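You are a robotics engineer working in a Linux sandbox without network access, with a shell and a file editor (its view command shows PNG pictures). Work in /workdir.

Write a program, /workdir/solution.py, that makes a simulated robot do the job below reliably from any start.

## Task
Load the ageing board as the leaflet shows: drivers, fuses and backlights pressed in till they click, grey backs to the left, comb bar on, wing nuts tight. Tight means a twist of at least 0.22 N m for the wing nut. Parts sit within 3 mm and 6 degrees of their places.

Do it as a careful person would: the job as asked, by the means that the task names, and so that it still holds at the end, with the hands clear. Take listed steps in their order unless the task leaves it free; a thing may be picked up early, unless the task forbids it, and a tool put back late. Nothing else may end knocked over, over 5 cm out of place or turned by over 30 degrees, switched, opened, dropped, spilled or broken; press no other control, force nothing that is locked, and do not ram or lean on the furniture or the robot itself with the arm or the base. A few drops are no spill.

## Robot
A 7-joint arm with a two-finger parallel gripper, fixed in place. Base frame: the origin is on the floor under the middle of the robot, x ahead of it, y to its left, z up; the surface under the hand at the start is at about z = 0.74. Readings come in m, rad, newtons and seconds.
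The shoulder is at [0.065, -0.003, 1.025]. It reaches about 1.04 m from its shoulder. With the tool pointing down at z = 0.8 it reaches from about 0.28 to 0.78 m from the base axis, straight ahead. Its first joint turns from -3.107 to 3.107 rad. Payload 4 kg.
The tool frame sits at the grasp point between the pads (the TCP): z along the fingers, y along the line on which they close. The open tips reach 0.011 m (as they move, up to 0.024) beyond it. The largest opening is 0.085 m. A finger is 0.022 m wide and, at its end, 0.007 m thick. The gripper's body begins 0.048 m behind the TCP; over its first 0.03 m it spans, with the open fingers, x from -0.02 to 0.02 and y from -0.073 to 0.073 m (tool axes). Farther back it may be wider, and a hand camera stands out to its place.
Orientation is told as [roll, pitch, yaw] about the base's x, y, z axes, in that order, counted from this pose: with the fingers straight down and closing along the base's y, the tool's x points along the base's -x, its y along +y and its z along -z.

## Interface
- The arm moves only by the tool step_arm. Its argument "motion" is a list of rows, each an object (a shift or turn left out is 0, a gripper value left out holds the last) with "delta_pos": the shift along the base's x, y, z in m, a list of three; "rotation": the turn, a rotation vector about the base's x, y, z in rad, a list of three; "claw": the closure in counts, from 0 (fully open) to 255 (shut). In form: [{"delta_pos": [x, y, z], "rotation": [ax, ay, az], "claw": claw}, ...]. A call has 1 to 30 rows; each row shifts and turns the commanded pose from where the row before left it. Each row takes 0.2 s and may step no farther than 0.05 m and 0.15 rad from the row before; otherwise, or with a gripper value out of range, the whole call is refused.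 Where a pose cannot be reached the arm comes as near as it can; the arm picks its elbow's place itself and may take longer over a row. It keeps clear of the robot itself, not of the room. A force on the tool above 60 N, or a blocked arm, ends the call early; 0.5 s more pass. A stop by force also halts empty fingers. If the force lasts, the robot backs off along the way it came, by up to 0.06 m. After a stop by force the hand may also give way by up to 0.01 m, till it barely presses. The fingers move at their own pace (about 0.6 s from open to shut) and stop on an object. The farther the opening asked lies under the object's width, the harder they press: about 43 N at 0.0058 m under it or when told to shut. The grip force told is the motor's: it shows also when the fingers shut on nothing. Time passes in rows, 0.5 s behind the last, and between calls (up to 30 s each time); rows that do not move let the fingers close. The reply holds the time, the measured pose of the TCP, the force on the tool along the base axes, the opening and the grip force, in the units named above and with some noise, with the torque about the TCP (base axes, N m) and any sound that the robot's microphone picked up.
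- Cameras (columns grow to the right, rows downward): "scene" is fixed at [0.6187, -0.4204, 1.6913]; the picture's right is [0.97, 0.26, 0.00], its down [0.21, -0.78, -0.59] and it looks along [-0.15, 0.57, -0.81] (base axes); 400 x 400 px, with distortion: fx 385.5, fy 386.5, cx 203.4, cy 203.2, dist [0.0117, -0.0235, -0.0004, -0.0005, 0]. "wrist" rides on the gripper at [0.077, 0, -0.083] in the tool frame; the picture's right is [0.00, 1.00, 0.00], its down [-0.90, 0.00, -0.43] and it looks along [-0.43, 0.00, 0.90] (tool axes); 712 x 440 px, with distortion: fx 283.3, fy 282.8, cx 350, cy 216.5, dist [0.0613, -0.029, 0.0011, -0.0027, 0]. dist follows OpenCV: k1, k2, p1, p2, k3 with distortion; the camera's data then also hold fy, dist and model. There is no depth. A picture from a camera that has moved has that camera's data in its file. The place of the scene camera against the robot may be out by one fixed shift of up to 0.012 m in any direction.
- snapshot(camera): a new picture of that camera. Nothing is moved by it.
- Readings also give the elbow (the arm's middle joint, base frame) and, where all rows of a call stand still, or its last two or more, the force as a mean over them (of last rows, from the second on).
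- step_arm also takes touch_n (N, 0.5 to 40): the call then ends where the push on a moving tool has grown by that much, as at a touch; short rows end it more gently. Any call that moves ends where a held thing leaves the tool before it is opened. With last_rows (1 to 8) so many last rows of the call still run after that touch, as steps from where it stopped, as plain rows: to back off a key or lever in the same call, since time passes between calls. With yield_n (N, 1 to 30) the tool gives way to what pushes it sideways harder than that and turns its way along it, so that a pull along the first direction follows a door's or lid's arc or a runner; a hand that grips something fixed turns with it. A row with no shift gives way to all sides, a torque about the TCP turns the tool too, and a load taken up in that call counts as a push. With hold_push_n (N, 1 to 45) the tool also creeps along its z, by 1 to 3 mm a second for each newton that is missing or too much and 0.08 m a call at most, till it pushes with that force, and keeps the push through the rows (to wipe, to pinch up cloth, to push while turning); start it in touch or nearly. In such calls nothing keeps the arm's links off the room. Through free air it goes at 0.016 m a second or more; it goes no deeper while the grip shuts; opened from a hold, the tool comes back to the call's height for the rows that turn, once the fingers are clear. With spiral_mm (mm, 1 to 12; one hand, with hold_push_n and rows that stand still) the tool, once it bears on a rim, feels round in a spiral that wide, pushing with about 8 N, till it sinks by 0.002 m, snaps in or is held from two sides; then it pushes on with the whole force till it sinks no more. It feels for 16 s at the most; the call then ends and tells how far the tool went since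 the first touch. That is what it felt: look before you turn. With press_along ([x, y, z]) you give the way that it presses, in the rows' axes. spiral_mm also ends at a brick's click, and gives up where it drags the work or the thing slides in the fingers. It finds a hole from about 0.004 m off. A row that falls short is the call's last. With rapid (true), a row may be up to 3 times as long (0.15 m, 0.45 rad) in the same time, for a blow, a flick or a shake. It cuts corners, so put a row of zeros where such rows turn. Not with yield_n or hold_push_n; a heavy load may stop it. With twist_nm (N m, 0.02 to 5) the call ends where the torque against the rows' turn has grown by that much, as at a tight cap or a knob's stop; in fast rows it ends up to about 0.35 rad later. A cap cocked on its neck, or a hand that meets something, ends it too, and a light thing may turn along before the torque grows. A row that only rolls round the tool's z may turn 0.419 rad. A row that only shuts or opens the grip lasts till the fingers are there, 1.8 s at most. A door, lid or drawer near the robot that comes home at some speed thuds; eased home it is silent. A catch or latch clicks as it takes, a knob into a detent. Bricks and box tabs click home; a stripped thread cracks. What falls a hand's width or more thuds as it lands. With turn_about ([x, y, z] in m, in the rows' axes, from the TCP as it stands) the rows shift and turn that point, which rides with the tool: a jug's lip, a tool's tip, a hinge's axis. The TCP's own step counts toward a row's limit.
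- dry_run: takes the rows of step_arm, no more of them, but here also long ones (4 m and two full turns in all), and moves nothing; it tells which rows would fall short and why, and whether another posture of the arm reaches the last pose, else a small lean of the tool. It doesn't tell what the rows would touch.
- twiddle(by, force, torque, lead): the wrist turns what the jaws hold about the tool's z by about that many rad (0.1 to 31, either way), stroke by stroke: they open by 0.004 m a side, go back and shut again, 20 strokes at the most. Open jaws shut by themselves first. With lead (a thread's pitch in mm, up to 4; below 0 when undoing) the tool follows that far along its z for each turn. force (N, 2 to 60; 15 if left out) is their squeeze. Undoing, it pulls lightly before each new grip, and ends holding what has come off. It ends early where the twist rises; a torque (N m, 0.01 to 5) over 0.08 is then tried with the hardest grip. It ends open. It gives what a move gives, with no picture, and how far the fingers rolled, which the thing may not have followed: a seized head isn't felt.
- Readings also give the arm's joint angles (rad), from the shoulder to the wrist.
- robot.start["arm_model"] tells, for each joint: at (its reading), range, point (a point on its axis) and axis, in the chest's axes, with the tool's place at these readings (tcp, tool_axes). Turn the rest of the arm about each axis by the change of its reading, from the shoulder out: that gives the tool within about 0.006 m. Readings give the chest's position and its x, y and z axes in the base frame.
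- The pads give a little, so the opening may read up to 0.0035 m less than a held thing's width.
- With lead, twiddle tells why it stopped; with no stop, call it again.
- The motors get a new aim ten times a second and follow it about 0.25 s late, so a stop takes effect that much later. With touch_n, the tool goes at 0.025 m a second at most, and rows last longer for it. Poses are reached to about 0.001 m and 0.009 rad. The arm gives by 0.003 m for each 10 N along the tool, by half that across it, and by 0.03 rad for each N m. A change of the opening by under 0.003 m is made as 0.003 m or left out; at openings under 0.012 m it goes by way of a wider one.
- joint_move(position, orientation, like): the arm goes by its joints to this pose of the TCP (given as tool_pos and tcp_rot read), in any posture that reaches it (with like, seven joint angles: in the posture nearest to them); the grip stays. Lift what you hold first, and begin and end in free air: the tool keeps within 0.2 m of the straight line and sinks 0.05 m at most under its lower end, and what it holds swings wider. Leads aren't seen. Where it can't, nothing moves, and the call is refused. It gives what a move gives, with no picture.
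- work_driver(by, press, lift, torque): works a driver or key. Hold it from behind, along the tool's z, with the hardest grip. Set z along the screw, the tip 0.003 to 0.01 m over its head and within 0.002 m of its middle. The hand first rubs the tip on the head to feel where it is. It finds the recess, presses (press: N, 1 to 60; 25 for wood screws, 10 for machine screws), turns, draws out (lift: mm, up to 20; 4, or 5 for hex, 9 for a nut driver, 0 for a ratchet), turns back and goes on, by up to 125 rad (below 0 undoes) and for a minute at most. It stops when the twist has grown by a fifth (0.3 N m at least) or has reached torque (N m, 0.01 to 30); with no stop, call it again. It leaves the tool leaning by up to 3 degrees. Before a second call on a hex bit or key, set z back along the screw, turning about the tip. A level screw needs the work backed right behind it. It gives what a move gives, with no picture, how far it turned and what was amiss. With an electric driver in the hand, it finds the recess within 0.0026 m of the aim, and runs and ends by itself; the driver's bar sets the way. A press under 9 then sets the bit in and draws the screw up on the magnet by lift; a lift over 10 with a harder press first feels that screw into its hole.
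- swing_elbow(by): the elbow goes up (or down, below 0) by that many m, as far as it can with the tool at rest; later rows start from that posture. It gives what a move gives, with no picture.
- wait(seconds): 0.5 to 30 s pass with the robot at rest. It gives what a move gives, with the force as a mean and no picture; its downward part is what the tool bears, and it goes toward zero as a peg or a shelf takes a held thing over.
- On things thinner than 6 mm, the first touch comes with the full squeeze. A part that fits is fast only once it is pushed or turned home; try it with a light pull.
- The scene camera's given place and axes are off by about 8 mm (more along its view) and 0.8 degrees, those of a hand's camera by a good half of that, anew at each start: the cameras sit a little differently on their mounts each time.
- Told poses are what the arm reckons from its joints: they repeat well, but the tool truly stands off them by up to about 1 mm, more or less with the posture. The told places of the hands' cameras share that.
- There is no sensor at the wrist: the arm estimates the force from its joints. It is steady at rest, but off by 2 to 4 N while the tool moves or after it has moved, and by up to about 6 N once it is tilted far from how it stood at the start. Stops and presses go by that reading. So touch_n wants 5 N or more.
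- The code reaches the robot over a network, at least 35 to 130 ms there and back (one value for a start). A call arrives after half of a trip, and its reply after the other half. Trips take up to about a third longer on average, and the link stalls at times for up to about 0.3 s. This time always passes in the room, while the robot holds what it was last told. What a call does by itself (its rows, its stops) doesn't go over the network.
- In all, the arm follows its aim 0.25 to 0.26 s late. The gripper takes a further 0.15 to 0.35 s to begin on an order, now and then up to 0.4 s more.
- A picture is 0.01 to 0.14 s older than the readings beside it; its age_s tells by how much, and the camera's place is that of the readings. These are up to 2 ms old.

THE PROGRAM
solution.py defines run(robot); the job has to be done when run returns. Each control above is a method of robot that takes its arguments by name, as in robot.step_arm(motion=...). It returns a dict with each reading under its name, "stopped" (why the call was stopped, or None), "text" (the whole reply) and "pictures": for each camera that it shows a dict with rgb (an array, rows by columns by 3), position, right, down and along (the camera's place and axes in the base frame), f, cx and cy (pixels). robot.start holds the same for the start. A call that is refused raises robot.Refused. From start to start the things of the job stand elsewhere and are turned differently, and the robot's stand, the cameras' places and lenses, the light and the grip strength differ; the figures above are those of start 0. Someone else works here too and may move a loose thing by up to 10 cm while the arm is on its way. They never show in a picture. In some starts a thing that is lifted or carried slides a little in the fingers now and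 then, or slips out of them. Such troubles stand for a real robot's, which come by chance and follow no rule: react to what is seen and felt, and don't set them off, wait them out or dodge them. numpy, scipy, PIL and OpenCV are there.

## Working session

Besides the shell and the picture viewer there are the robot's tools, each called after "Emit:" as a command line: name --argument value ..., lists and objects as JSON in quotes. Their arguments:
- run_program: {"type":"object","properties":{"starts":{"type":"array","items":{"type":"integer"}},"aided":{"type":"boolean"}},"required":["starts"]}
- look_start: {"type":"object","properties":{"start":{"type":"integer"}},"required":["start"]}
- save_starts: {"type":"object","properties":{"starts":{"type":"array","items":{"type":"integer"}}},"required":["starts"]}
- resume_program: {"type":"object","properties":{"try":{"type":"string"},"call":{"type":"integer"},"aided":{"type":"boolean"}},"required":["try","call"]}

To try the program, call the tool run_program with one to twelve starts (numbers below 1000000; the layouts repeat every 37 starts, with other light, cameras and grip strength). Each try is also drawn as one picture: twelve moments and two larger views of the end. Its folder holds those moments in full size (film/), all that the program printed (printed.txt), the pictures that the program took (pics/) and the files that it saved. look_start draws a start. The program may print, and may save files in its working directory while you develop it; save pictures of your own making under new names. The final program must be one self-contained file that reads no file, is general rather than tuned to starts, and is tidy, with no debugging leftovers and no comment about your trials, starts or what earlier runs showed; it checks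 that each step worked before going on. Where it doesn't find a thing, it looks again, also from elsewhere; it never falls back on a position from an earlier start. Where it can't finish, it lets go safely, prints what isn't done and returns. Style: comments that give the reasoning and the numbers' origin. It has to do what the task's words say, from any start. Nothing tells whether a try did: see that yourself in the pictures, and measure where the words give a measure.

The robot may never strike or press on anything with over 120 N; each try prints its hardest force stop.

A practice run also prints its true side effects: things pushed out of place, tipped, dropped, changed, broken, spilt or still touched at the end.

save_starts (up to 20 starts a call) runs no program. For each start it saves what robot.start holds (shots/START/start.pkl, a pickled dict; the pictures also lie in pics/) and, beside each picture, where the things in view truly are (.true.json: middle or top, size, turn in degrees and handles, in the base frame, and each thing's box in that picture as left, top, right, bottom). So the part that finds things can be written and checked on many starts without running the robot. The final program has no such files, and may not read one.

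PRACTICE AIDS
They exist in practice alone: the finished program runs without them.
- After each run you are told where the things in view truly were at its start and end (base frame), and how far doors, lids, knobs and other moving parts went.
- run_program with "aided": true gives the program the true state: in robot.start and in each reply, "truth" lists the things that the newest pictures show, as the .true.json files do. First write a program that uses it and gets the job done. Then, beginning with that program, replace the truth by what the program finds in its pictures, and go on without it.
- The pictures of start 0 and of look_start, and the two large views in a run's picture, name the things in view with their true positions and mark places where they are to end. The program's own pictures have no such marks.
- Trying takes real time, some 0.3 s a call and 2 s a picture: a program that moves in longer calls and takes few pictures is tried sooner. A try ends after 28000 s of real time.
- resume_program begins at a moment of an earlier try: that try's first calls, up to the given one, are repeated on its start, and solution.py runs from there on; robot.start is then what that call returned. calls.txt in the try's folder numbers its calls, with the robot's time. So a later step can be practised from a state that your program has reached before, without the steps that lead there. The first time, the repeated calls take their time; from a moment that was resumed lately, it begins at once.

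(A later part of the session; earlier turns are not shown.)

View /workdir/v/a.png

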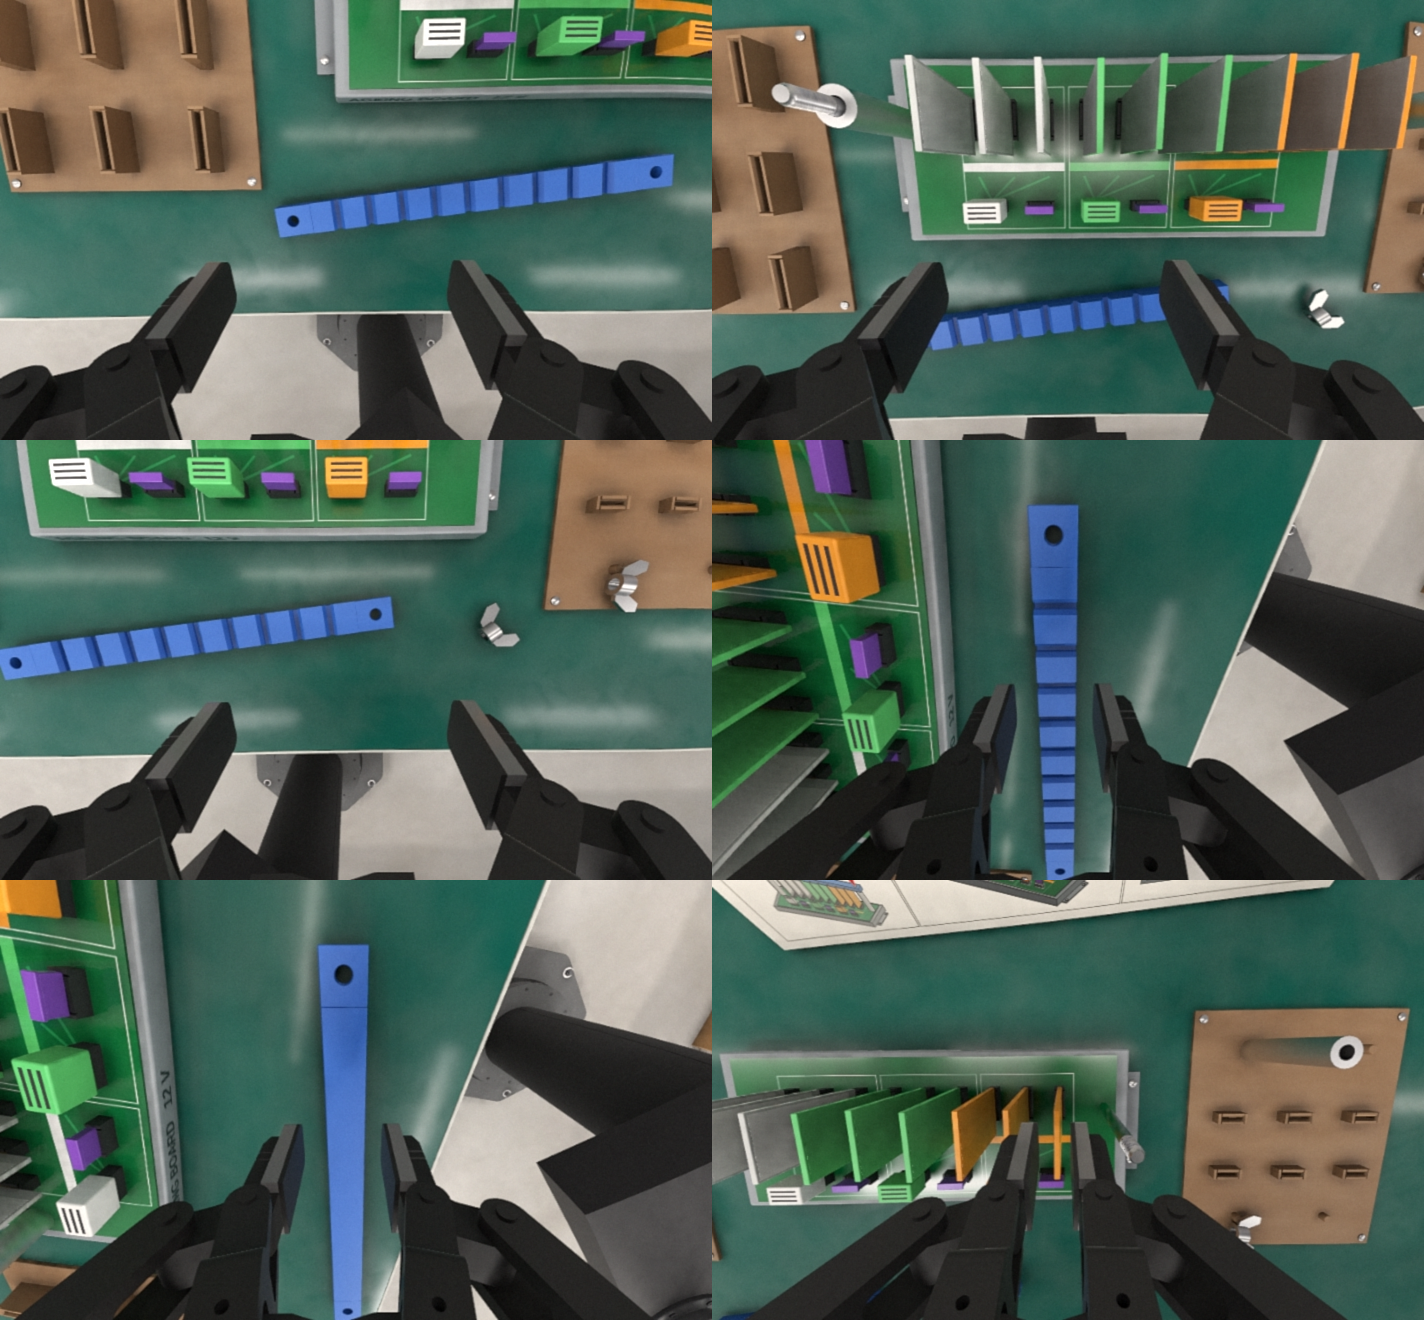

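```bash
cd /workdir && cat src/60_plan.py
```

```text
# ---------------------------------------------------------------- ways and grasps

HOVER = 0.035       # the hand takes its last picture this far over a grasp


class Mover:
    """Takes the hand, and what it holds, from pose to pose without touching anything."""

    def __init__(self, arm, bench):
        self.arm, self.bench = arm, bench

    def possible(self, pose, hand, obstacles, strain=0.6):
        """Whether the arm reaches the pose without much strain, and it and `hand` are clear there."""
        kinematics = self.arm.kinematics
        return (kinematics.strain(pose.p, pose.R) < strain
                and not (hand.at(pose) + kinematics.forearm(pose)).meets(obstacles))

    def accessible(self, pose, hand, obstacles):
        """Whether the pose is possible, and the arm is also long enough to come down to it over the tallest part."""
        return self.possible(pose, hand, obstacles) and self.possible(pose.raised(0.1), hand, obstacles, 1.5)

    def ways(self, start, goal, hand, floor, strain=2.5):
        """Sweeps from over the start to over the goal that go no higher than they must, nor lower than
        `floor` over the table. They keep 12 mm from all that is known, and from a layer of 22 mm on the
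        table, where someone may have put something. Nothing overhangs, so higher is always clear too."""
        obstacles = (self.bench.obstacles(margin=0) + self.bench.layer(22)).grown(12 * MM)
        start, goal = (p.raised(max(0, self.bench.table + floor - p.p[2])) for p in (start, goal))
        for bulge in (0, -0.08, 0.08, -0.16, 0.16):
            poses = sweep(start, goal, bulge)
            lifts = [bisect.bisect(range(40), False, key=lambda cm: not hand.at(p.raised(cm / 100)).meets(obstacles))
                     if hand.at(p).meets(obstacles) else 0 for p in poses]
            # The arm lags by over a row and cuts corners, so it rises three poses early and sinks as late.
            poses = [p.raised(cm / 100) for p, cm in zip(poses, maximum_filter1d(lifts, 7))]
            if not strain or all(self.possible(p, hand, obstacles, strain) for p in poses[::-2]):
                yield poses

    def best_way(self, start, goal, hand, load, **options):
        """The first way there is, or, with a part in the hand, the one on which a fall does least harm:
        the further it falls the further it bounces, in among the fixtures or over the table's edge."""
        def harm(way):
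            points = np.array([pose(load.p[0]) for pose in way])
            fall, among = points[:, 2] - self.bench.table, self.bench.height_under(points) > self.bench.table
            return (fall + 0.1 * among + 10 * np.maximum(0.04 + 0.6 * fall - self.bench.inland(points), 0)).sum()

        for floor in (0, 0.15, 0.3):
            ways = self.ways(start, goal, hand, floor, **options)
            if way := min(ways, key=harm, default=None) if len(load.p) else next(ways, None):
                return way
        return None

    def unwind(self):
        """Goes by the joints into an easy posture, high over everything. With the hand leaning
        50 degrees out there the wrist is nearly straight, so it can flip back without a wide swing."""
        arm, out = self.arm, level(self.arm.aim.p)
        arm.climb(self.bench.table + 0.35)
        pose = Pose(0.7 * out + UP * (self.bench.table + 0.42), hand_axes(out, 50 * DEG))
        arm.joint_move(pose, arm.joints)
        arm.joint_move(pose, arm.kinematics.angles(pose.p, pose.R))

    def go(self, goal, opening=None, load=Boxes.around()):
        arm = self.arm
        arm.raise_elbow()
        if arm.twisted:
            self.unwind()
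        hand = hand_boxes(arm.width) + hand_boxes(opening or arm.width) + load
        # If there is no direct way, the hand goes by way of an easy pose half way round. On the way
        # there the strain only gets less.
        out = level(level(arm.aim.p) + level(goal.p))
        easy = Pose(0.5 * out + UP * (self.bench.table + 0.12), hand_axes(out))
        ways = [self.best_way(arm.aim, goal, hand, load)]
        if ways[0] is None:
            ways = [self.best_way(arm.aim, easy, hand, load, strain=None), self.best_way(easy, goal, hand, load)]
        if None in ways:
            raise Trouble("there is no clear way for the hand")
        for way in ways:
            if way[0].p[2] > arm.aim.p[2] + MM:
                arm.move(way[0])
            for leg in np.array_split(np.arange(1, len(way)), (len(way) + 10) // 12):
                arm.move(*(way[k] for k in leg), opening=opening)
                arm.raise_elbow()
        if arm.aim.p[2] > goal.p[2] + 2 * MM:
            arm.move(goal, step=0.03)

    def rise(self):
        """Draws the fingers up from where they are, by more than the deepest holder's 25 mm."""
        self.arm.move(backed(self.arm.aim, HOVER), step=0.013)

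    def tip_poses(self, place, part=None):
        """The poses, the easiest first, with the shut finger tips on a place (a pose) of the part."""
        obstacles = self.bench.obstacles(part)
        for lean, yaws in ((0, (0, 90, 180, 270)), *((lean, range(15, 360, 30)) for lean in (0, 25, -25, 45))):
            tools = [tips_at(hand_axes(heading(bearing(place.y) + yaw * DEG), lean * DEG), place.p) for yaw in yaws]
            for tool in sorted(tools, key=lambda t: self.arm.kinematics.strain(t.p, t.R)):
                if self.accessible(tool.raised(2 * MM), hand_boxes(MM), obstacles):
                    yield tool

    def lower_tips(self, tool, scope):
        """Lowers the shut finger tips from `scope` above the pose to `scope` below it. Returns how far
        above it they met something."""
        self.go(tool.raised(scope + 0.01), MM)
        return self.arm.lower(tool.p[2] - scope, 7) - scope

    def touch(self, place, scope, part=None):
        for tool in self.tip_poses(place, part):
            return self.lower_tips(tool, scope)
        raise Trouble("there is no room for the finger tips")


# hand: the tool's pose in the part's frame. axis: the part's direction that closing turns square to
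# the pads. opening: of the fingers before and after the grip. depth: how far inside its rim the
# worse pad bears on the part.
Grasp = namedtuple("Grasp", "cost hand axis width opening depth")
SHAKY = 20                              # the cost of a grasp that fails as often as not
LEANS = np.arange(-40, 66, 5) * DEG     # with more the camera (below 0) or the wrist would touch the table
SHIFTS = [(aside, up) for aside in (0, -4, 4, -8, 8, -12, 12) for up in (0, 2.5, 5)] + [(0, 8), (-6, 8), (6, 8)]


def closing_lines(kind, pose, axis):
    """The lines to close along for a grip, each with the part's direction that ends up on it, and
    how far the part is askew then. A slight tilt is ignored. A part with thin edges that has
    rolled over onto one of them is also taken with level fingers, and friction holds it askew."""
    for own in np.unique(np.round([s * twin.R @ axis for twin in kind.twins for s in (1, -1)], 6) + 0.0, axis=0):
        y = pose.R @ own
        if abs(y[2]) < np.sin(50 * DEG):
            yield y if abs(y[2]) > 0.08 else level(y), own, 0
        if axis is EX and kind in (NUT, CARD) and 0.08 < abs(y[2]) < 0.5:
            yield level(y), level(y) @ pose.R, y[2]


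def pad_depth(kind, faces, hand, width):
    """How far inside its rim the worse pad bears on its face of the part. It is 0 if that is
    under 1.5 mm, where a pad rides over the edge, or if more of the hand touches the part."""
    seen, boxes = hand.inv(), hand_boxes(width)
    depth = min(np.minimum(11 * MM - np.abs(x), tip_reach(width) - z).max(initial=0)
                for x, _, z in (seen(face).T for face in faces))
    part = kind.boxes.at(seen)
    bad = (depth < 1.5 * MM or boxes[FINGERS].grown(-0.7 * MM * EY).meets(part)
           or boxes[BEHIND].meets(part.grown(2 * MM)))
    return 0 if bad else depth


def grasps_of(kind, pose, floor, grips, shifts):
    """The grasps of a part that lies in this pose on a top at the height `floor`: each grip at
    each lean, and shifted aside and upwards by each pair of `shifts` (mm)."""
    for rank, (axis, thickness, point, bite) in enumerate(grips):
        centre = pose(point)
        bite = min(bite, centre[2] - floor - 0.6 * MM)
        for y, square, skew in closing_lines(kind, pose, axis):
            width = np.ptp(kind.corners @ square) if skew else thickness
            across = (kind.shell - point) @ square
            faces = [kind.shell[np.abs(across - side * width / 2) < 0.7 * MM] for side in (1, -1)]
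            for lean in LEANS:
                R = hand_axes(np.cross(y, -UP), lean)
                R = turn(turn_onto(R[:, 1], y)) @ R
                # A leaning pad (22 mm wide) holds with its lower corner, which goes `bite` deep.
                sin = abs(np.sin(lean))
                x = max(0, 11 * MM - bite * sin) * min(1, 2 * sin)
                reach = (bite - (11 * MM - x) * sin) / np.cos(lean)
                tool = pose_with(R, [-np.sign(lean) * x, 0, tip_reach(width) - reach], centre)
                ways = np.array([level(np.cross(y, UP)), rising(tool)]) * MM
                for aside, up in shifts:
                    hand = pose.inv() @ tool.shifted([aside, up] @ ways)
                    depth = pad_depth(kind, faces, hand, width)
                    if depth:
                        cost = 0.8 * min(rank, 2) + 4 * skew ** 2 + (3.5 * MM / depth) ** 2 + 0.08 * (abs(aside) + up)
                        # A nut on its side rolls on its hub, and a wing dives under a pad that is not well past it.
                        cost += SHAKY * (kind is NUT and abs(pose.z[2]) < 0.35 and depth < (3.1 if skew else 4.5) * MM)
                        yield Grasp(cost, hand, square, width, max(width + 5.5 * MM, 14 * MM), depth)


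@functools.cache
def resting_grasps(kind, way):
    return list(grasps_of(kind, kind.resting(kind.lies[way], np.zeros(3)), 0, kind.grips, SHIFTS[:15]))


class Planner:
    """Finds how to take a part and where to put it, so that it gets to its slot in the end.

    The fingers close along a level line, and the hand leans about that line. A part that lies
    on its side is taken with a lean one way and stood up with a lean the other way. If that
    cannot be done in one go, the part is first put on a free spot or in an empty holder.
    """

    REGRASP = 1.5       # the cost of one more grasp; a hand that leans by 70 degrees costs as much
    DETOUR = 2          # the cost of carrying the part a metre further

    def __init__(self, mover, part, home, without=()):
        self.mover, self.bench, self.part, self.kind, self.home = mover, mover.bench, part, part.kind, home
        self.obstacles = self.bench.obstacles(part, *without)

    def spots(self):
        return self.bench.free_spots(self.part, self.home.p)

    def works(self, grasp, pose):
        """Whether the hand can be in this grasp of the part at this pose, and can rise from there."""
        tool, hand = pose @ grasp.hand, hand_boxes(grasp.opening) + hand_boxes(grasp.width)
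        return (self.mover.possible(tool, hand, self.obstacles)
                and not hand.at(backed(tool, 0.015)).meets(self.obstacles)
                and self.mover.possible(backed(tool, 0.035).raised(0.065), hand, self.obstacles, 1.5))

    def efforts(self, grasps, poses):
        """For each pose of the part and each grasp a quick figure that is least with the fingers down
        and the arm at ease; infinite if it is out of the question."""
        axes, points = np.array([g.hand.R for g in grasps]), np.array([g.hand.p for g in grasps])
        corners = np.array([g.hand(hand_boxes(g.opening)[LOWEST].corners().reshape(-1, 3)) for g in grasps])
        efforts = np.full((len(poses), len(grasps)), np.inf)
        for row, pose in zip(efforts, poses):
            x, y, z = (pose.R[2] @ axes).T
            lean = np.arctan2(x, -z)
            k = np.flatnonzero((np.abs(y) < 0.77) & (np.abs(lean - LEANS.mean()) < 58 * DEG))
            k = k[(corners[k] @ pose.R[2]).min(1) + pose.p[2] > self.bench.table]
            if len(k):
                strain = self.mover.arm.kinematics.strain(pose(points[k]), pose.R @ axes[k])
                row[k] = np.where(strain < 0.6, lean[k] ** 2 + 8 * y[k] ** 2 + 2 * strain, np.inf)
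        return efforts

    def stages(self):
        """Where the part can be put in between: the pose it then rests in, the number of that way
        of lying, and the poses to let it go in, each with a cost."""
        kind = self.kind
        for spot, (way, rest) in itertools.product(self.spots, enumerate(kind.rests)):
            upright = rest[2, 2] > 0.99
            if kind is NUT and rest[2, 1] > 0.99:       # on its hub alone it would roll onto a wing
                continue
            # A nut tips over only at 44 degrees, so it falls onto its foot from 28.
            tilts = {0: 0} if kind is not NUT else {0: 0, 15: 0.2, 28: 0.6} if upright else {0: 1}
            tilts.update({-tilt: cost for tilt, cost in tilts.items()})
            for yaw in range(0, 360 // len(kind.twins) if upright else 360, 30):
                R = turn(UP * (bearing(spot) + yaw * DEG)) @ rest
                # Where the finger tips stand out under the part, it may fall the last 3 mm.
                yield kind.resting(R, spot), way, [(kind.resting(R @ turn(EX * tilt * DEG), spot + 3 * MM * UP), cost)
                                                   for tilt, cost in tilts.items()]
        for pose in self.bench.empty_holders(self.part):
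            yield pose, len(kind.lies) - 1, [(pose, 0.5)]

    def search(self, own, stages):
        """The cheapest way home by the stages: its cost, its first grasp and the pose that this leads to.
        The costs are the quick figures; only the grasps of the way that looks best are tested in full."""
        kind, home = self.kind, len(stages) + 1
        sets = [own] + [resting_grasps(kind, way) for way in range(len(kind.lies) * bool(stages))]
        grasps, owner = sum(sets, []), np.repeat(np.arange(len(sets)), [len(s) for s in sets])
        starts = [self.part.pose] + [rest for rest, _, _ in stages]
        take = self.efforts(grasps, starts) + [g.cost for g in grasps]
        take[owner != np.array([[0]] + [[way + 1] for _, way, _ in stages])] = np.inf
        # Each end is a pose to take the part to, the number of the start that follows, and a cost.
        ends = [(self.home @ twin, home, 0) for twin in kind.twins]
        ends += [(pose @ twin, k + 1, cost + self.REGRASP) for k, (_, _, releases) in enumerate(stages)
                 for pose, cost in releases for twin in kind.twins]
        # As a last resort a part that is propped up goes to a free spot as it is, and lies down there.
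        if stages and not self.bench.laid_flat(kind, starts[0]) and not self.part.seated:
            ends += [(kind.resting(turn(UP * yaw * DEG) @ starts[0].R, spot).raised(4 * MM), home, 15)
                     for spot in self.spots if span(spot - starts[0].p) > 0.04 for yaw in range(0, 360, 60)]
        poses, following, costs = zip(*ends)
        detours = [span(pose.p - starts[0].p) + span(pose.p - self.home.p) - span(starts[0].p - self.home.p)
                   for pose in poses]
        leave = self.efforts(grasps, poses) + (costs + self.DETOUR * np.array(detours))[:, None]
        # A part that is held less than 5 mm deep turns between the pads when it is pressed in.
        leave[:len(kind.twins)] += [np.inf if -g.hand.z[2] < np.cos(kind.slant)
                                    else 6 * (kind.clicks and g.depth < 5 * MM) for g in grasps]
        works = functools.cache(lambda g, pose: self.works(grasps[g], pose))
        while True:
            value = np.append(np.full(home, np.inf), 0)
            for _ in range(4 if stages else 1):
                onward = leave + value[list(following), None]
                value[:home] = (take + onward.min(0)).min(1)
            if value[0] == np.inf:
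                return np.inf, None, None
            start, steps = 0, []
            while start != home and len(steps) < 4:
                best = (take[start] + onward.min(0)).argmin()
                end = onward[:, best].argmin()
                # Each grasp between these two poses that is found wanting is struck out.
                for g in np.argsort(take[start] + leave[end]):
                    if np.isinf(take[start, g] + leave[end, g]):
                        break
                    if not works(g, starts[start]):
                        take[start, g] = np.inf
                    elif not works(g, poses[end]):
                        leave[end, g] = np.inf
                    else:
                        break
                steps.append(np.isfinite(take[start, best] + leave[end, best]) and (grasps[best], poses[end]))
                start = following[end]
            if all(steps):
                return value[0], *steps[0]

    def plan(self, chance):
        """The next grasp and the pose to take the part to, or None. The search widens till it finds
        a cheap way. `chance` (0 or more) shuffles the grasps' order by that much, so that a grasp
        that has failed is not tried for ever."""
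        kind, pose, floor = self.kind, self.part.pose, self.bench.under(self.part.middle)[2]
        for grips, shifts, staged, cheap in ((kind.grips, SHIFTS[:2], False, 2.5), (kind.grips, SHIFTS, True, 9),
                                             (kind.grips + kind.spare_grips, SHIFTS, True, np.inf)):
            own = [grasp._replace(cost=grasp.cost + chance * np.random.random())
                   for grasp in grasps_of(kind, pose, floor, grips, shifts) if self.works(grasp, pose)]
            cost, grasp, end = self.search(own, list(self.stages()) if staged else []) if own else (np.inf,) * 3
            if cost < cheap:
                wide = grasp._replace(opening=max(grasp.opening, grasp.width + 10 * MM))
                return wide if self.works(wide, pose) and self.works(wide, end) else grasp, end
        return None

    def blocker(self):
        """A tube that stands in the way of every plan, or None. Far out the hand has to lean, and
        cannot get at a part behind the tubes."""
        tubes = [p for p in self.bench.parts if p.kind is TUBE and p is not self.part and p.pose and not p.fitted]
        tubes.sort(key=lambda tube: span(tube.middle - self.part.middle))
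        for some in [[tube] for tube in tubes] + [tubes] * (len(tubes) > 1):
            if Planner(self.mover, self.part, self.home, some).plan(0):
                return some[0]
        return None

    # Where a part cannot be gripped, it is pushed with the shut finger tips. Such a push is given as the
    # tool's pose at its start and a shift.

    def openness(self, point):
        """The share of the directions in which the fingers could close on the part at the point."""
        width = min(2 * self.kind.radius, 0.04) + 6 * MM
        hand, near = hand_boxes(width), self.obstacles.near(point, 0.3)

        def clear(yaw, lean):
            tips = point + UP * (1.5 * MM + 11 * MM * np.sin(lean))
            tool = pose_with(hand_axes(heading(yaw), lean), UP * tip_reach(width), tips)
            return self.mover.possible(tool, hand, near)

        return np.mean([any(clear((yaw + back) * DEG, lean * DEG) for lean in (0, 25, 45) for back in (0, 180))
                        for yaw in range(0, 180, 20)])

    def escapes(self):
        """Level shifts, the best first, that take the part to where the hand has more room, or at least
        towards the open table."""
        kind, bench, middle = self.kind, self.bench, self.part.middle
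        solid = (bench.known(self.part) + bench.tops()).near(middle, kind.radius + 0.15).grown(-1.5 * MM)
        points, shifts = self.part.pose(kind.shell[::12]), {}
        brink = min(bench.inland(points).min(), 0.05)       # it comes no nearer to the table's edge than this
        for way in map(heading, np.arange(0, 360, 15) * DEG):
            # It slides till more of it runs into something; a little further, that may turn it aside.
            free = next((d for d in np.arange(0, 0.12, 3 * MM)
                         if solid.holds(points + d * way).sum() > solid.holds(points).sum() + 2), 0.12)
            for distance in {min(free + 0.01, limit) for limit in (0.02, 0.04, 0.07, 0.12)}:
                end = bench.under(middle + min(distance, free) * way)
                if free > 4 * MM and bench.inland(points + distance * way).min() > brink:
                    shifts[self.openness(end) - 2 * min((span(end - spot) for spot in self.spots), default=0)
                           - 0.3 * self.part.in_vain(way, end) + 0.05 * np.random.random()] = distance * way
        return [shifts[worth] for worth in sorted(shifts, reverse=True)]

    def pushers(self, way, point):
        """Tool axes, the most upright first, for a push along `way` from near the point. A flat side of
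        the tips faces the part. The hand may lean any way, but over the part by 50 degrees at most, or
        it would jam it."""
        tilts = [heading(side * DEG) * lean * DEG for lean in range(12, 61, 12) for side in range(0, 360, 15)]
        upright = [hand_axes(heading(bearing(way) + yaw * DEG)) for yaw in (0, 90, 180, 270)]
        axes = upright + [turn(tilt) @ R for tilt in tilts for R in upright]
        tools = [tips_at(R, point) for R in axes if R[:, 2] @ way > np.tan(50 * DEG) * R[2, 2]]
        strains = self.mover.arm.kinematics.strain(np.array([t.p for t in tools]), np.array([t.R for t in tools]))
        near = self.obstacles.near(point, 0.4)
        return [t.R for t, strain in zip(tools, strains) if strain < 0.6 and not hand_boxes(MM).at(t).meets(near)]

    def shove(self):
        """A level push that takes the part clear, or None. One through its middle turns it least."""
        kind, pose, middle, hand = self.kind, self.part.pose, self.part.middle, hand_boxes(MM)
        if self.part.seated or kind is TUBE and pose.tilt < 15 * DEG:
            return None
        body, corners = kind.boxes.at(pose).grown(2 * MM), pose(kind.corners)
        heights = [z for z in corners[:, 2].min() + mm(1, 5, 12, 26) if z < corners[:, 2].max() - 1.5 * MM]
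        tries = [(k + 6 * abs(aside), shift, aside) for k, shift in enumerate(self.escapes()) for aside in (0, 1, -1)]
        for _, shift, aside in sorted(tries, key=lambda t: t[0]) if heights else ():
            way = unit(shift)
            tips = middle * [1, 1, 0] + 0.4 * aside * kind.radius * np.cross(UP, way)
            behind = tips + way * (((corners - middle) @ way).min() - 8 * MM) + UP * (heights[-1] + 2 * MM)
            for R, z in itertools.product(self.pushers(way, behind)[:40], heights):
                tool = tips_at(R, tips + UP * z)
                back = bisect.bisect(range(250), False,
                                     key=lambda n: not hand.at(tool.shifted(-n * MM * way)).meets(body))
                tool = tool.shifted(-back * MM * way)
                if back and all(self.mover.accessible(tool.shifted(some).raised(2 * MM), hand, self.obstacles)
                                for some in np.linspace(0, shift, 10)):
                    return tool, shift
        return None
```

```bash
cd /workdir && cat src/70_eyes.py
```

```text
# ---------------------------------------------------------------- looking

class Eyes:
    """Takes pictures with the hand camera, and finds and measures things in them."""

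    # Sight lines in the tool frame that pass the open fingers: one for a single picture, and three
    # that are 35 to 45 degrees apart for measuring in depth.
    AHEAD = [unit([-0.2, 0, 1])]
    TRIPLE = [unit([-0.1, 0.45, 1]), unit([-0.6, 0, 1]), unit([-0.1, -0.45, 1])]
    # Points to look at (board frame) that cover the table as far as the arm reaches.
    SURVEY = [(-0.3, -0.12), (-0.5, 0), (-0.25, 0.1), (0, 0.1), (0, -0.12), (0.22, -0.12), (0.22, 0.12),
              (0.42, 0.12), (0.42, -0.12)]

    def __init__(self, mover):
        self.mover, self.arm, self.bench = mover, mover.arm, mover.bench
        self.mount, self.gain = Pose(), np.ones(3)

    def shoot(self):
        """A picture, balanced by the table top: exposure and colour cast change between pictures."""
        picture = self.arm.robot.snapshot(camera="wrist")["pictures"]["wrist"]
        colours = np.asarray(picture["rgb"], float)[::3, ::3, :3].reshape(-1, 3)
        r, g, b = (colours * self.gain).T
        teal = (g > 1.5 * r) & (b > 0.72 * g) & (b < 1.1 * g) & (g > 25)
        if teal.mean() > 0.04:
            self.gain = TABLE_COLOUR / np.median(colours[teal], axis=0)
        return View(picture, hand_boxes(self.arm.width)[IN_VIEW].at(self.arm.pose), self.gain, self.mount)

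    def viewpoints(self, point, lines, heights, sides=(0, 40, -40, 80, -80, 120, -120),
                   leans=(15, 25, 35, 45, 5, -10), part=None):
        """Poses, all turned alike, from which the camera sees the point along each of the lines.
        Poses with something else in the way are taken only if there are no others."""
        obstacles, hand = self.bench.obstacles(margin=0).grown(12 * MM), hand_boxes(FULL_OPEN)
        screens = self.bench.known(part).grown(6 * MM) if self.bench.leaflet else Boxes.around()
        screens = screens[screens.p[:, 2] + screens.extent()[:, 2] > point[2] + 0.04].planes()
        for hidden, height, side, lean in itertools.product((0, 1, 3), heights, sides, leans):
            R = hand_axes(heading(bearing(point) + side * DEG), lean * DEG)
            eyes = [point + sight * height / sight[2] for sight in lines @ R.T]
            poses = [pose_with(R, CAMERA, eye) for eye in eyes]
            if (sum(blocked(eye, point[None], screens)[0] for eye in eyes) <= hidden
                    and all(self.mover.possible(pose, hand, obstacles) for pose in poses)):
                return poses
        return []

    def look(self, point, lines, heights, **options):
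        views = []
        for pose in self.viewpoints(point, lines, heights, **options):
            with contextlib.suppress(Trouble):      # the other pictures may do
                self.mover.go(pose, FULL_OPEN)
                views.append(self.shoot())
        return views

    def scan(self, height, shift=(0, 0)):
        """Pictures from all over the table."""
        return [view for x, y in self.SURVEY for view in
                self.look(self.bench.board([x + shift[0], y + shift[1], -0.02]), self.AHEAD, [height, 0.42])]

    def map_table(self, views):
        self.bench.map_specks(views, flat_pose(self.bench.board.p, bearing(self.bench.board.x)), 0.7, 0.4)

    def feel_board(self):
        """Pictures can hardly tell a lower board from a camera that sits lower on the hand, so the
        board's height is taken from a light touch on a bare part of it."""
        bench = self.bench
        rise = self.mover.touch(bench.board @ flat_pose(mm(0, -15, 0)), 6 * MM)
        self.mover.rise()
        if abs(rise) < 5 * MM:
            bench.board = bench.board.raised(rise)
        return abs(rise) < 5 * MM

    def spot_board(self):
        """Looks from high up till a picture shows the board, and returns that. The arm goes there by its
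        joints, which also takes it out of an awkward posture."""
        arm, bench = self.arm, self.bench
        arm.climb(bench.table + 0.4)
        for x, y in ((0.55, 0.1), (0.6, 0.2), (0.35, 0.45), (0.5, -0.3)):
            for pose in self.viewpoints(np.array([x, y, bench.table]), self.AHEAD, [0.55, 0.5]):
                with contextlib.suppress(Trouble):
                    arm.joint_move(pose, arm.kinematics.angles(pose.p, pose.R))
            if bench.find_board([view := self.shoot()]):
                return view
        raise Trouble("the board was not found")

    def survey(self):
        """Finds the fixtures, calibrates the camera on the board, and maps the loose things."""
        bench = self.bench
        views = [self.spot_board()] + self.scan(0.42)
        if not bench.find_surroundings(views):
            bench.leaflet = None
            views += self.scan(0.48, (-0.1, 0.05))
            if not bench.find_surroundings(views):
                raise Trouble("the parts' holders were not found")
        bench.take_stock(views)
        # The camera's seat shows only between views in which the hand is turned very differently.
        for side, leans in ((-90, (45, 35, 25)), (-90, (-10, 0)), (0, (20,)), (90, (-10, 0)), (90, (45, 35, 25))):
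            sides = [(bearing(bench.board.y) - bearing(bench.board.p)) / DEG + side]
            views += self.look(bench.board.p, self.AHEAD, [0.22, 0.26, 0.3], sides=sides, leans=leans)
        self.mount = bench.calibrate(views, 5)
        bench.take_stock(views)
        if self.feel_board():
            self.mount = bench.calibrate(views, 0.02)
        bench.find_rim(views)
        bench.fit_surroundings(views, (8, 5, 3, 2))
        bench.take_stock(views)
        self.map_table(views)

    # Loose parts.

    def match(self, views, images, part, guesses, heap=()):
        """Fits the part's model from each guess, and narrows the guesses down. Returns the best pose
        and its score: the share of its outline that lies on edges, less what the evidence in
        `images` speaks against it, and less a little for specks of the heap that it leaves unexplained."""
        kind, screens = part.kind, self.bench.known(part)
        screens = screens.near(guesses[0].p, 0.2)

        def judged(guess, shift, swing, reaches, wary=False):
            pose, score = fit_pose(views, kind.model, guess, shift, swing, reaches, kind.middle,
                                   screens=screens, spacing=max(3, 60 * kind.radius), wary=wary)
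            score -= 0.2 * np.mean([not view.sees(view.pixels(pose([kind.middle])))[0] for view in views])
            # The true pose has a support of 0 (a nut, with its hole) to 1; edges of other things give -0.3 or less.
            score -= np.interp(self.bench.support(views, images, part, pose), (-0.5, -0.1, 0.5), (0.5, 0.1, 0))
            if len(heap):
                score -= 0.5 * (1 - kind.boxes.at(pose).grown(5 * MM).holds(heap + 7 * MM * UP).mean())
            return score, pose

        for keep, *freedom in ((10, (5, 5, 2), (4, 4, 8), (9, 5)), (3, (2, 2, 2), (6, 6, 5), (5, 4, 3)),
                               (1, (1, 1, 1), (3, 3, 3), (3, 2))):
            fits = sorted((judged(guess, *freedom) for guess in guesses), key=lambda f: -f[0])[:keep]
            if kind is BAR and keep > 3:
                fits = [judged(centred_bar(views, pose, screens), *freedom) for _, pose in fits]
            guesses = [pose for _, pose in fits]
        score, pose = fits[0]
        if kind is TUBE and pose.tilt > 20 * DEG:       # it is round, so its x may as well be level
            pose = pose.turned(turn_onto(pose.x, level(np.cross(UP, pose.z))), pose.p)
        if kind.clicks:
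            # Only the blade tells which way round the part is. Where that is hidden, a part that has
            # not gone far enough to tumble is as it was before.
            near = 0.1 if kind is CARD else 0.01
            stayed = part.likely and span(pose(kind.middle) - part.likely(kind.middle)) < near
            _, pose = max((judged(pose @ flip, (0.3, 0.3, 0.3), (0.5, 0.5, 0.5), (3, 2), True) for flip in kind.flips),
                          key=lambda f: f[0] + (0.01 * (f[1].R * part.likely.R).sum() if stayed else 0))
        # That a part lies flat tells its height and tilt better than the pictures do.
        if flat := self.bench.laid_flat(kind, pose):
            flat_score, flat = judged(flat, (1.5, 1.5, 0.05), (0.05, 0.05, 2), (4, 3, 2))
            if flat_score > score - 0.1:
                return max(score, flat_score), flat
        return score, pose

    def sightings(self, views, part, point):
        """What the views may show at the point, as (score, pose, part); the quickest tests come first."""
        bench, size = self.bench, part.kind.radius + 0.1
        images = functools.cache(lambda some: [bench.evidence(view, some) for view in views])
        bench.map_specks(views, flat_pose(point), size, size)
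        if part.likely and span(part.likely(part.kind.middle) - point) < 0.01:
            yaws = range(0, 180, 15) if part.kind is NUT else [0]       # a nut may have turned on its stud
            yield *self.match(views, images(part), part, [part.likely @ Pose(R=turn(UP * a * DEG)) for a in yaws]), part
        # Any of the missing parts, lying flat on a heap of specks of its colour.
        for other in {(p.kind, p.colour): p for p in [*bench.parts, part] if p.pose is None}.values():
            for heap in [h for h in bench.heaps(other) if span(h.mean(0) - point) < other.kind.radius + 0.01][:1]:
                long_way = bearing(np.linalg.eigh(np.cov(heap[:, :2].T))[1][:, 1])
                guesses = other.kind.lying(bench.under(heap.mean(0)), long_way)
                yield *self.match(views, images(other), other, guesses, heap), other
        # The part itself, further off or propped up on something.
        for spots in bench.glimpses(views, images(part), part, point)[:3]:
            guesses = bench.tumbled(views, images(part), part.kind, spots)[:100]
            flat = part.kind.lying(bench.under(guesses[0](part.kind.middle)), bearing(guesses[0].z))
            yield *self.match(views, images(part), part, flat + guesses), part

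    def examine(self, part, point, side=0):
        """Looks closely at a point where the part may be, and enters whichever missing part is there.
        The right model mostly scores over 0.7 and a wrong one under 0.5; a doubtful case gets a
        second look from another side."""
        heights, views = np.array([0.17, 0.21, 0.26, 0.32]) + max(0, part.kind.radius - 0.09), []
        for more, enough in ((0, 0.7), (70, 0.58)):
            sides = sorted(range(-120, 121, 40), key=lambda s: abs(wrap((s - side - more) * DEG)))
            views += self.look(point, self.TRIPLE, heights, sides=sides, part=part)
            best = (0, None, None)
            for score, pose, other in self.sightings(views, part, point) if views else ():
                if other.kind is not DRIVER or lamp_colour(colour_at(views, pose([DRIVER.middle]))) == other.colour:
                    best = max(best, (score, other, pose), key=lambda sighting: sighting[0])
                if best[0] > 0.8:
                    break
            score, other, pose = best
            if score > enough:
                return self.bench.enter(other, pose)
            if score < 0.35:
                break
            point = pose(other.kind.middle)

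    def leads(self, part, tried):
        """Points at which the part may be, the best first: where it is likely to be, then the heaps of
        specks of its colour. A heap counts for less if it is far from there, if it has been looked at
        before, or if it is on the board, where most are glare."""
        likely, worths = part.likely(part.kind.middle) if part.likely else None, {}
        for heap in self.bench.heaps(part):
            point = heap.mean(0) + 7 * MM * UP
            worths[np.log(min(len(heap), 2000 * part.kind.radius)) - 2 * (point[2] > self.bench.table + 0.02)
                   - (0 if likely is None else 10 * span(point - likely))
                   - 2 * sum(span(point - other) < 0.03 for other in tried)] = point
        return [likely] * bool(part.likely) + [worths[worth] for worth in sorted(worths, reverse=True)]

    def find(self, part):
        """Follows the leads to a part; then it maps the whole table again, from nearer and from other
        places, and follows them from other sides."""
        tried = []
        for height, shift, side in ((None, None, 0), (0.36, (0.03, 0.03), -70), (0.28, (-0.06, -0.03), 70),
                                    (0.28, (0.1, 0.08), -30)):
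            if part.pose is None and height:
                self.map_table(self.scan(height, shift))
            first = len(tried)
            while part.pose is None and len(tried) < first + 4:
                points = [p for p in self.leads(part, tried) if all(span(p - t) > 0.015 for t in tried[first:])]
                if not points:
                    break
                tried.append(points[0])
                self.examine(part, points[0], side)
        return part.pose is not None

    # Measuring from one picture.

    def refit(self, view, part):
        """The part's pose and the share of its outline that the view bears out. One picture tells
        little about depth and tilt, so these are held to what is known; only in its holder may a
        part lean either way on its foot."""
        kind, pose, screens = part.kind, part.pose, self.bench.known(part)
        pivot, axes, swing, leans = kind.middle, np.eye(3), (0.3, 0.3, 0.7), (0,)
        if kind is BAR:
            pose = centred_bar([view], pose, screens)
        elif kind.play and not part.measured:
            pivot, axes, swing, leans = np.zeros(3), pose.R, (kind.play / 2, 0.1, 1), (0, -1, 1)
        return max((fit_pose([view], kind.model, pose @ Pose(R=turn(EX * lean * kind.play * DEG)), (1.5, 1.5, 0.4),
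                             swing, (8, 5, 3, 2), pivot, axes, screens=screens) for lean in leans), key=lambda f: f[1])

    def confirm(self, part):
        """Whether a part that has just been let go is seen in its pose: from here, or on a closer look."""
        pose, part.measured = part.pose, True
        if self.refit(self.shoot(), part)[1] > 0.4:
            return True
        part.doubt(pose)
        return self.find(part) and np.linalg.norm(part.middle - pose(part.kind.middle)) < 3 * MM

    def board_near(self, view, slot, load):
        """The board's pose as it looks from here. This takes out the arm's own error, which is up
        to 1 mm and changes with its posture."""
        bench = self.bench
        pose, share = fit_pose([view], BOARD.model, bench.board, (1, 1, 0.5), (0.05, 0.05, 0.15), (5, 3, 2),
                               slot.pose.p * [1, 1, 0], screens=load + bench.placed(), spacing=5)
        return pose if share > 0.4 else bench.board

    @staticmethod
    def edge_on(view, pose, pads, pressed):
        """Corrects the pose of a backlight that is held by its faces. It shows only as a strip, and only
        the strip's lower end tells whether it has moved. Of a clear move, up to 6 mm are put down to
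        a slide, unless it has been pressed; the rest to a turn between the pads."""
        corner = pose(mm(19 * np.sign(pose.x @ (view.pose.p - pads)), 0, 8))
        outwards = unit(np.cross(pose.y, corner - view.pose.p))
        outwards *= -np.sign(outwards @ pose.z)
        steps = np.arange(-12, 15, 0.2) * MM
        colours = view.sample(view.pixels(corner + steps[:, None] * outwards)[None], view.rgb)[0]
        drops = (colours[:-8] - colours[8:]) @ unit(colours[0])
        drops *= np.cumsum(np.cumsum(drops > 30) > 0) < 12      # the first real edge, and not one behind it
        if drops.max() < 30:
            return pose
        beyond = steps[drops.argmax() + 4]
        slid = min(beyond / -outwards[2], 6 * MM) * (beyond > MM and not pressed)
        angle = (beyond + slid * outwards[2]) / (np.cross(pose.y, corner - pads) @ outwards)
        return pose.raised(-slid).turned(pose.y * angle, pads)

    def in_hand(self, view, kind, held, first, pressed=False):
        """The held part's pose in the tool frame. It can have slid down between the pads at any time
        since it was taken with the tool at `first`. Only a press can also have pushed it up, or turned
        it between them. The greater the change, the better it has to fit the picture."""
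        if kind is BAR:     # its ends are out of view, and its sides alone tell nothing new
            return held
        tool = self.arm.pose
        pads = tool([0, 0, tip_reach(self.arm.width) - 5 * MM])
        sight = unit(pads - view.pose.p)

        def fitted(slid=0, up=UP, turned=0):
            # Beside the dark pads an edge can seem 1 px off, which in depth would make 5 mm. So the fit
            # hardly moves the part along the line of sight, and near misses count as hits.
            guess = (tool @ held).shifted(-slid * MM * up).turned(tool.y * turned * DEG, pads)
            axes = np.column_stack([np.cross(tool.y, sight), tool.y, sight])
            pose, share = fit_pose([view], kind.model, guess, (0.8, 0.3, 0.3), (0.4, 2 if turned else 0.8, 0.3),
                                   (4, 3, 3), guess.inv()(pads), axes, tolerance=1.8)
            share -= (0.04 + 0.1 * (up @ sight) ** 16 + 0.01 * abs(slid)) * (slid != 0)
            return share - (0.15 + 0.005 * abs(turned)) * (turned != 0), pose

        if kind is CARD and abs(held.y[1]) > 0.9 and max(held.z[2], tool.z[2]) < -0.96:
            return tool.inv() @ self.edge_on(view, fitted()[1], pads, pressed)
        ups = [rising(tool), tool.R @ first.R.T @ rising(first)]
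        ups = [*ups, unit(sum(ups))] if ups[0] @ ups[1] < 0.9 else ups[:1]
        slides = [(0, UP)] + list(itertools.product((3, 6, 9), ups)) + [(-3, ups[0]), (-6, ups[0])] * pressed
        fits = [fitted(*slide, turned) for slide in slides for turned in ((0, -7, 7, -14, 14) if pressed else (0,))]
        pose = max([(0.3, tool @ held)] + fits, key=lambda f: f[0])[1]
        if kind is CARD:        # in the hand nothing hides its tab, which tells which way round it is
            shares = [fit_pose([view], kind.model, pose @ flip, (0.1,) * 3, (0.1,) * 3, (2,), wary=True)[1]
                      for flip in kind.flips]
            if max(shares) > max(shares[0] + 0.06, 0.7):
                pose = pose @ kind.flips[np.argmax(shares)]
        return tool.inv() @ pose
```

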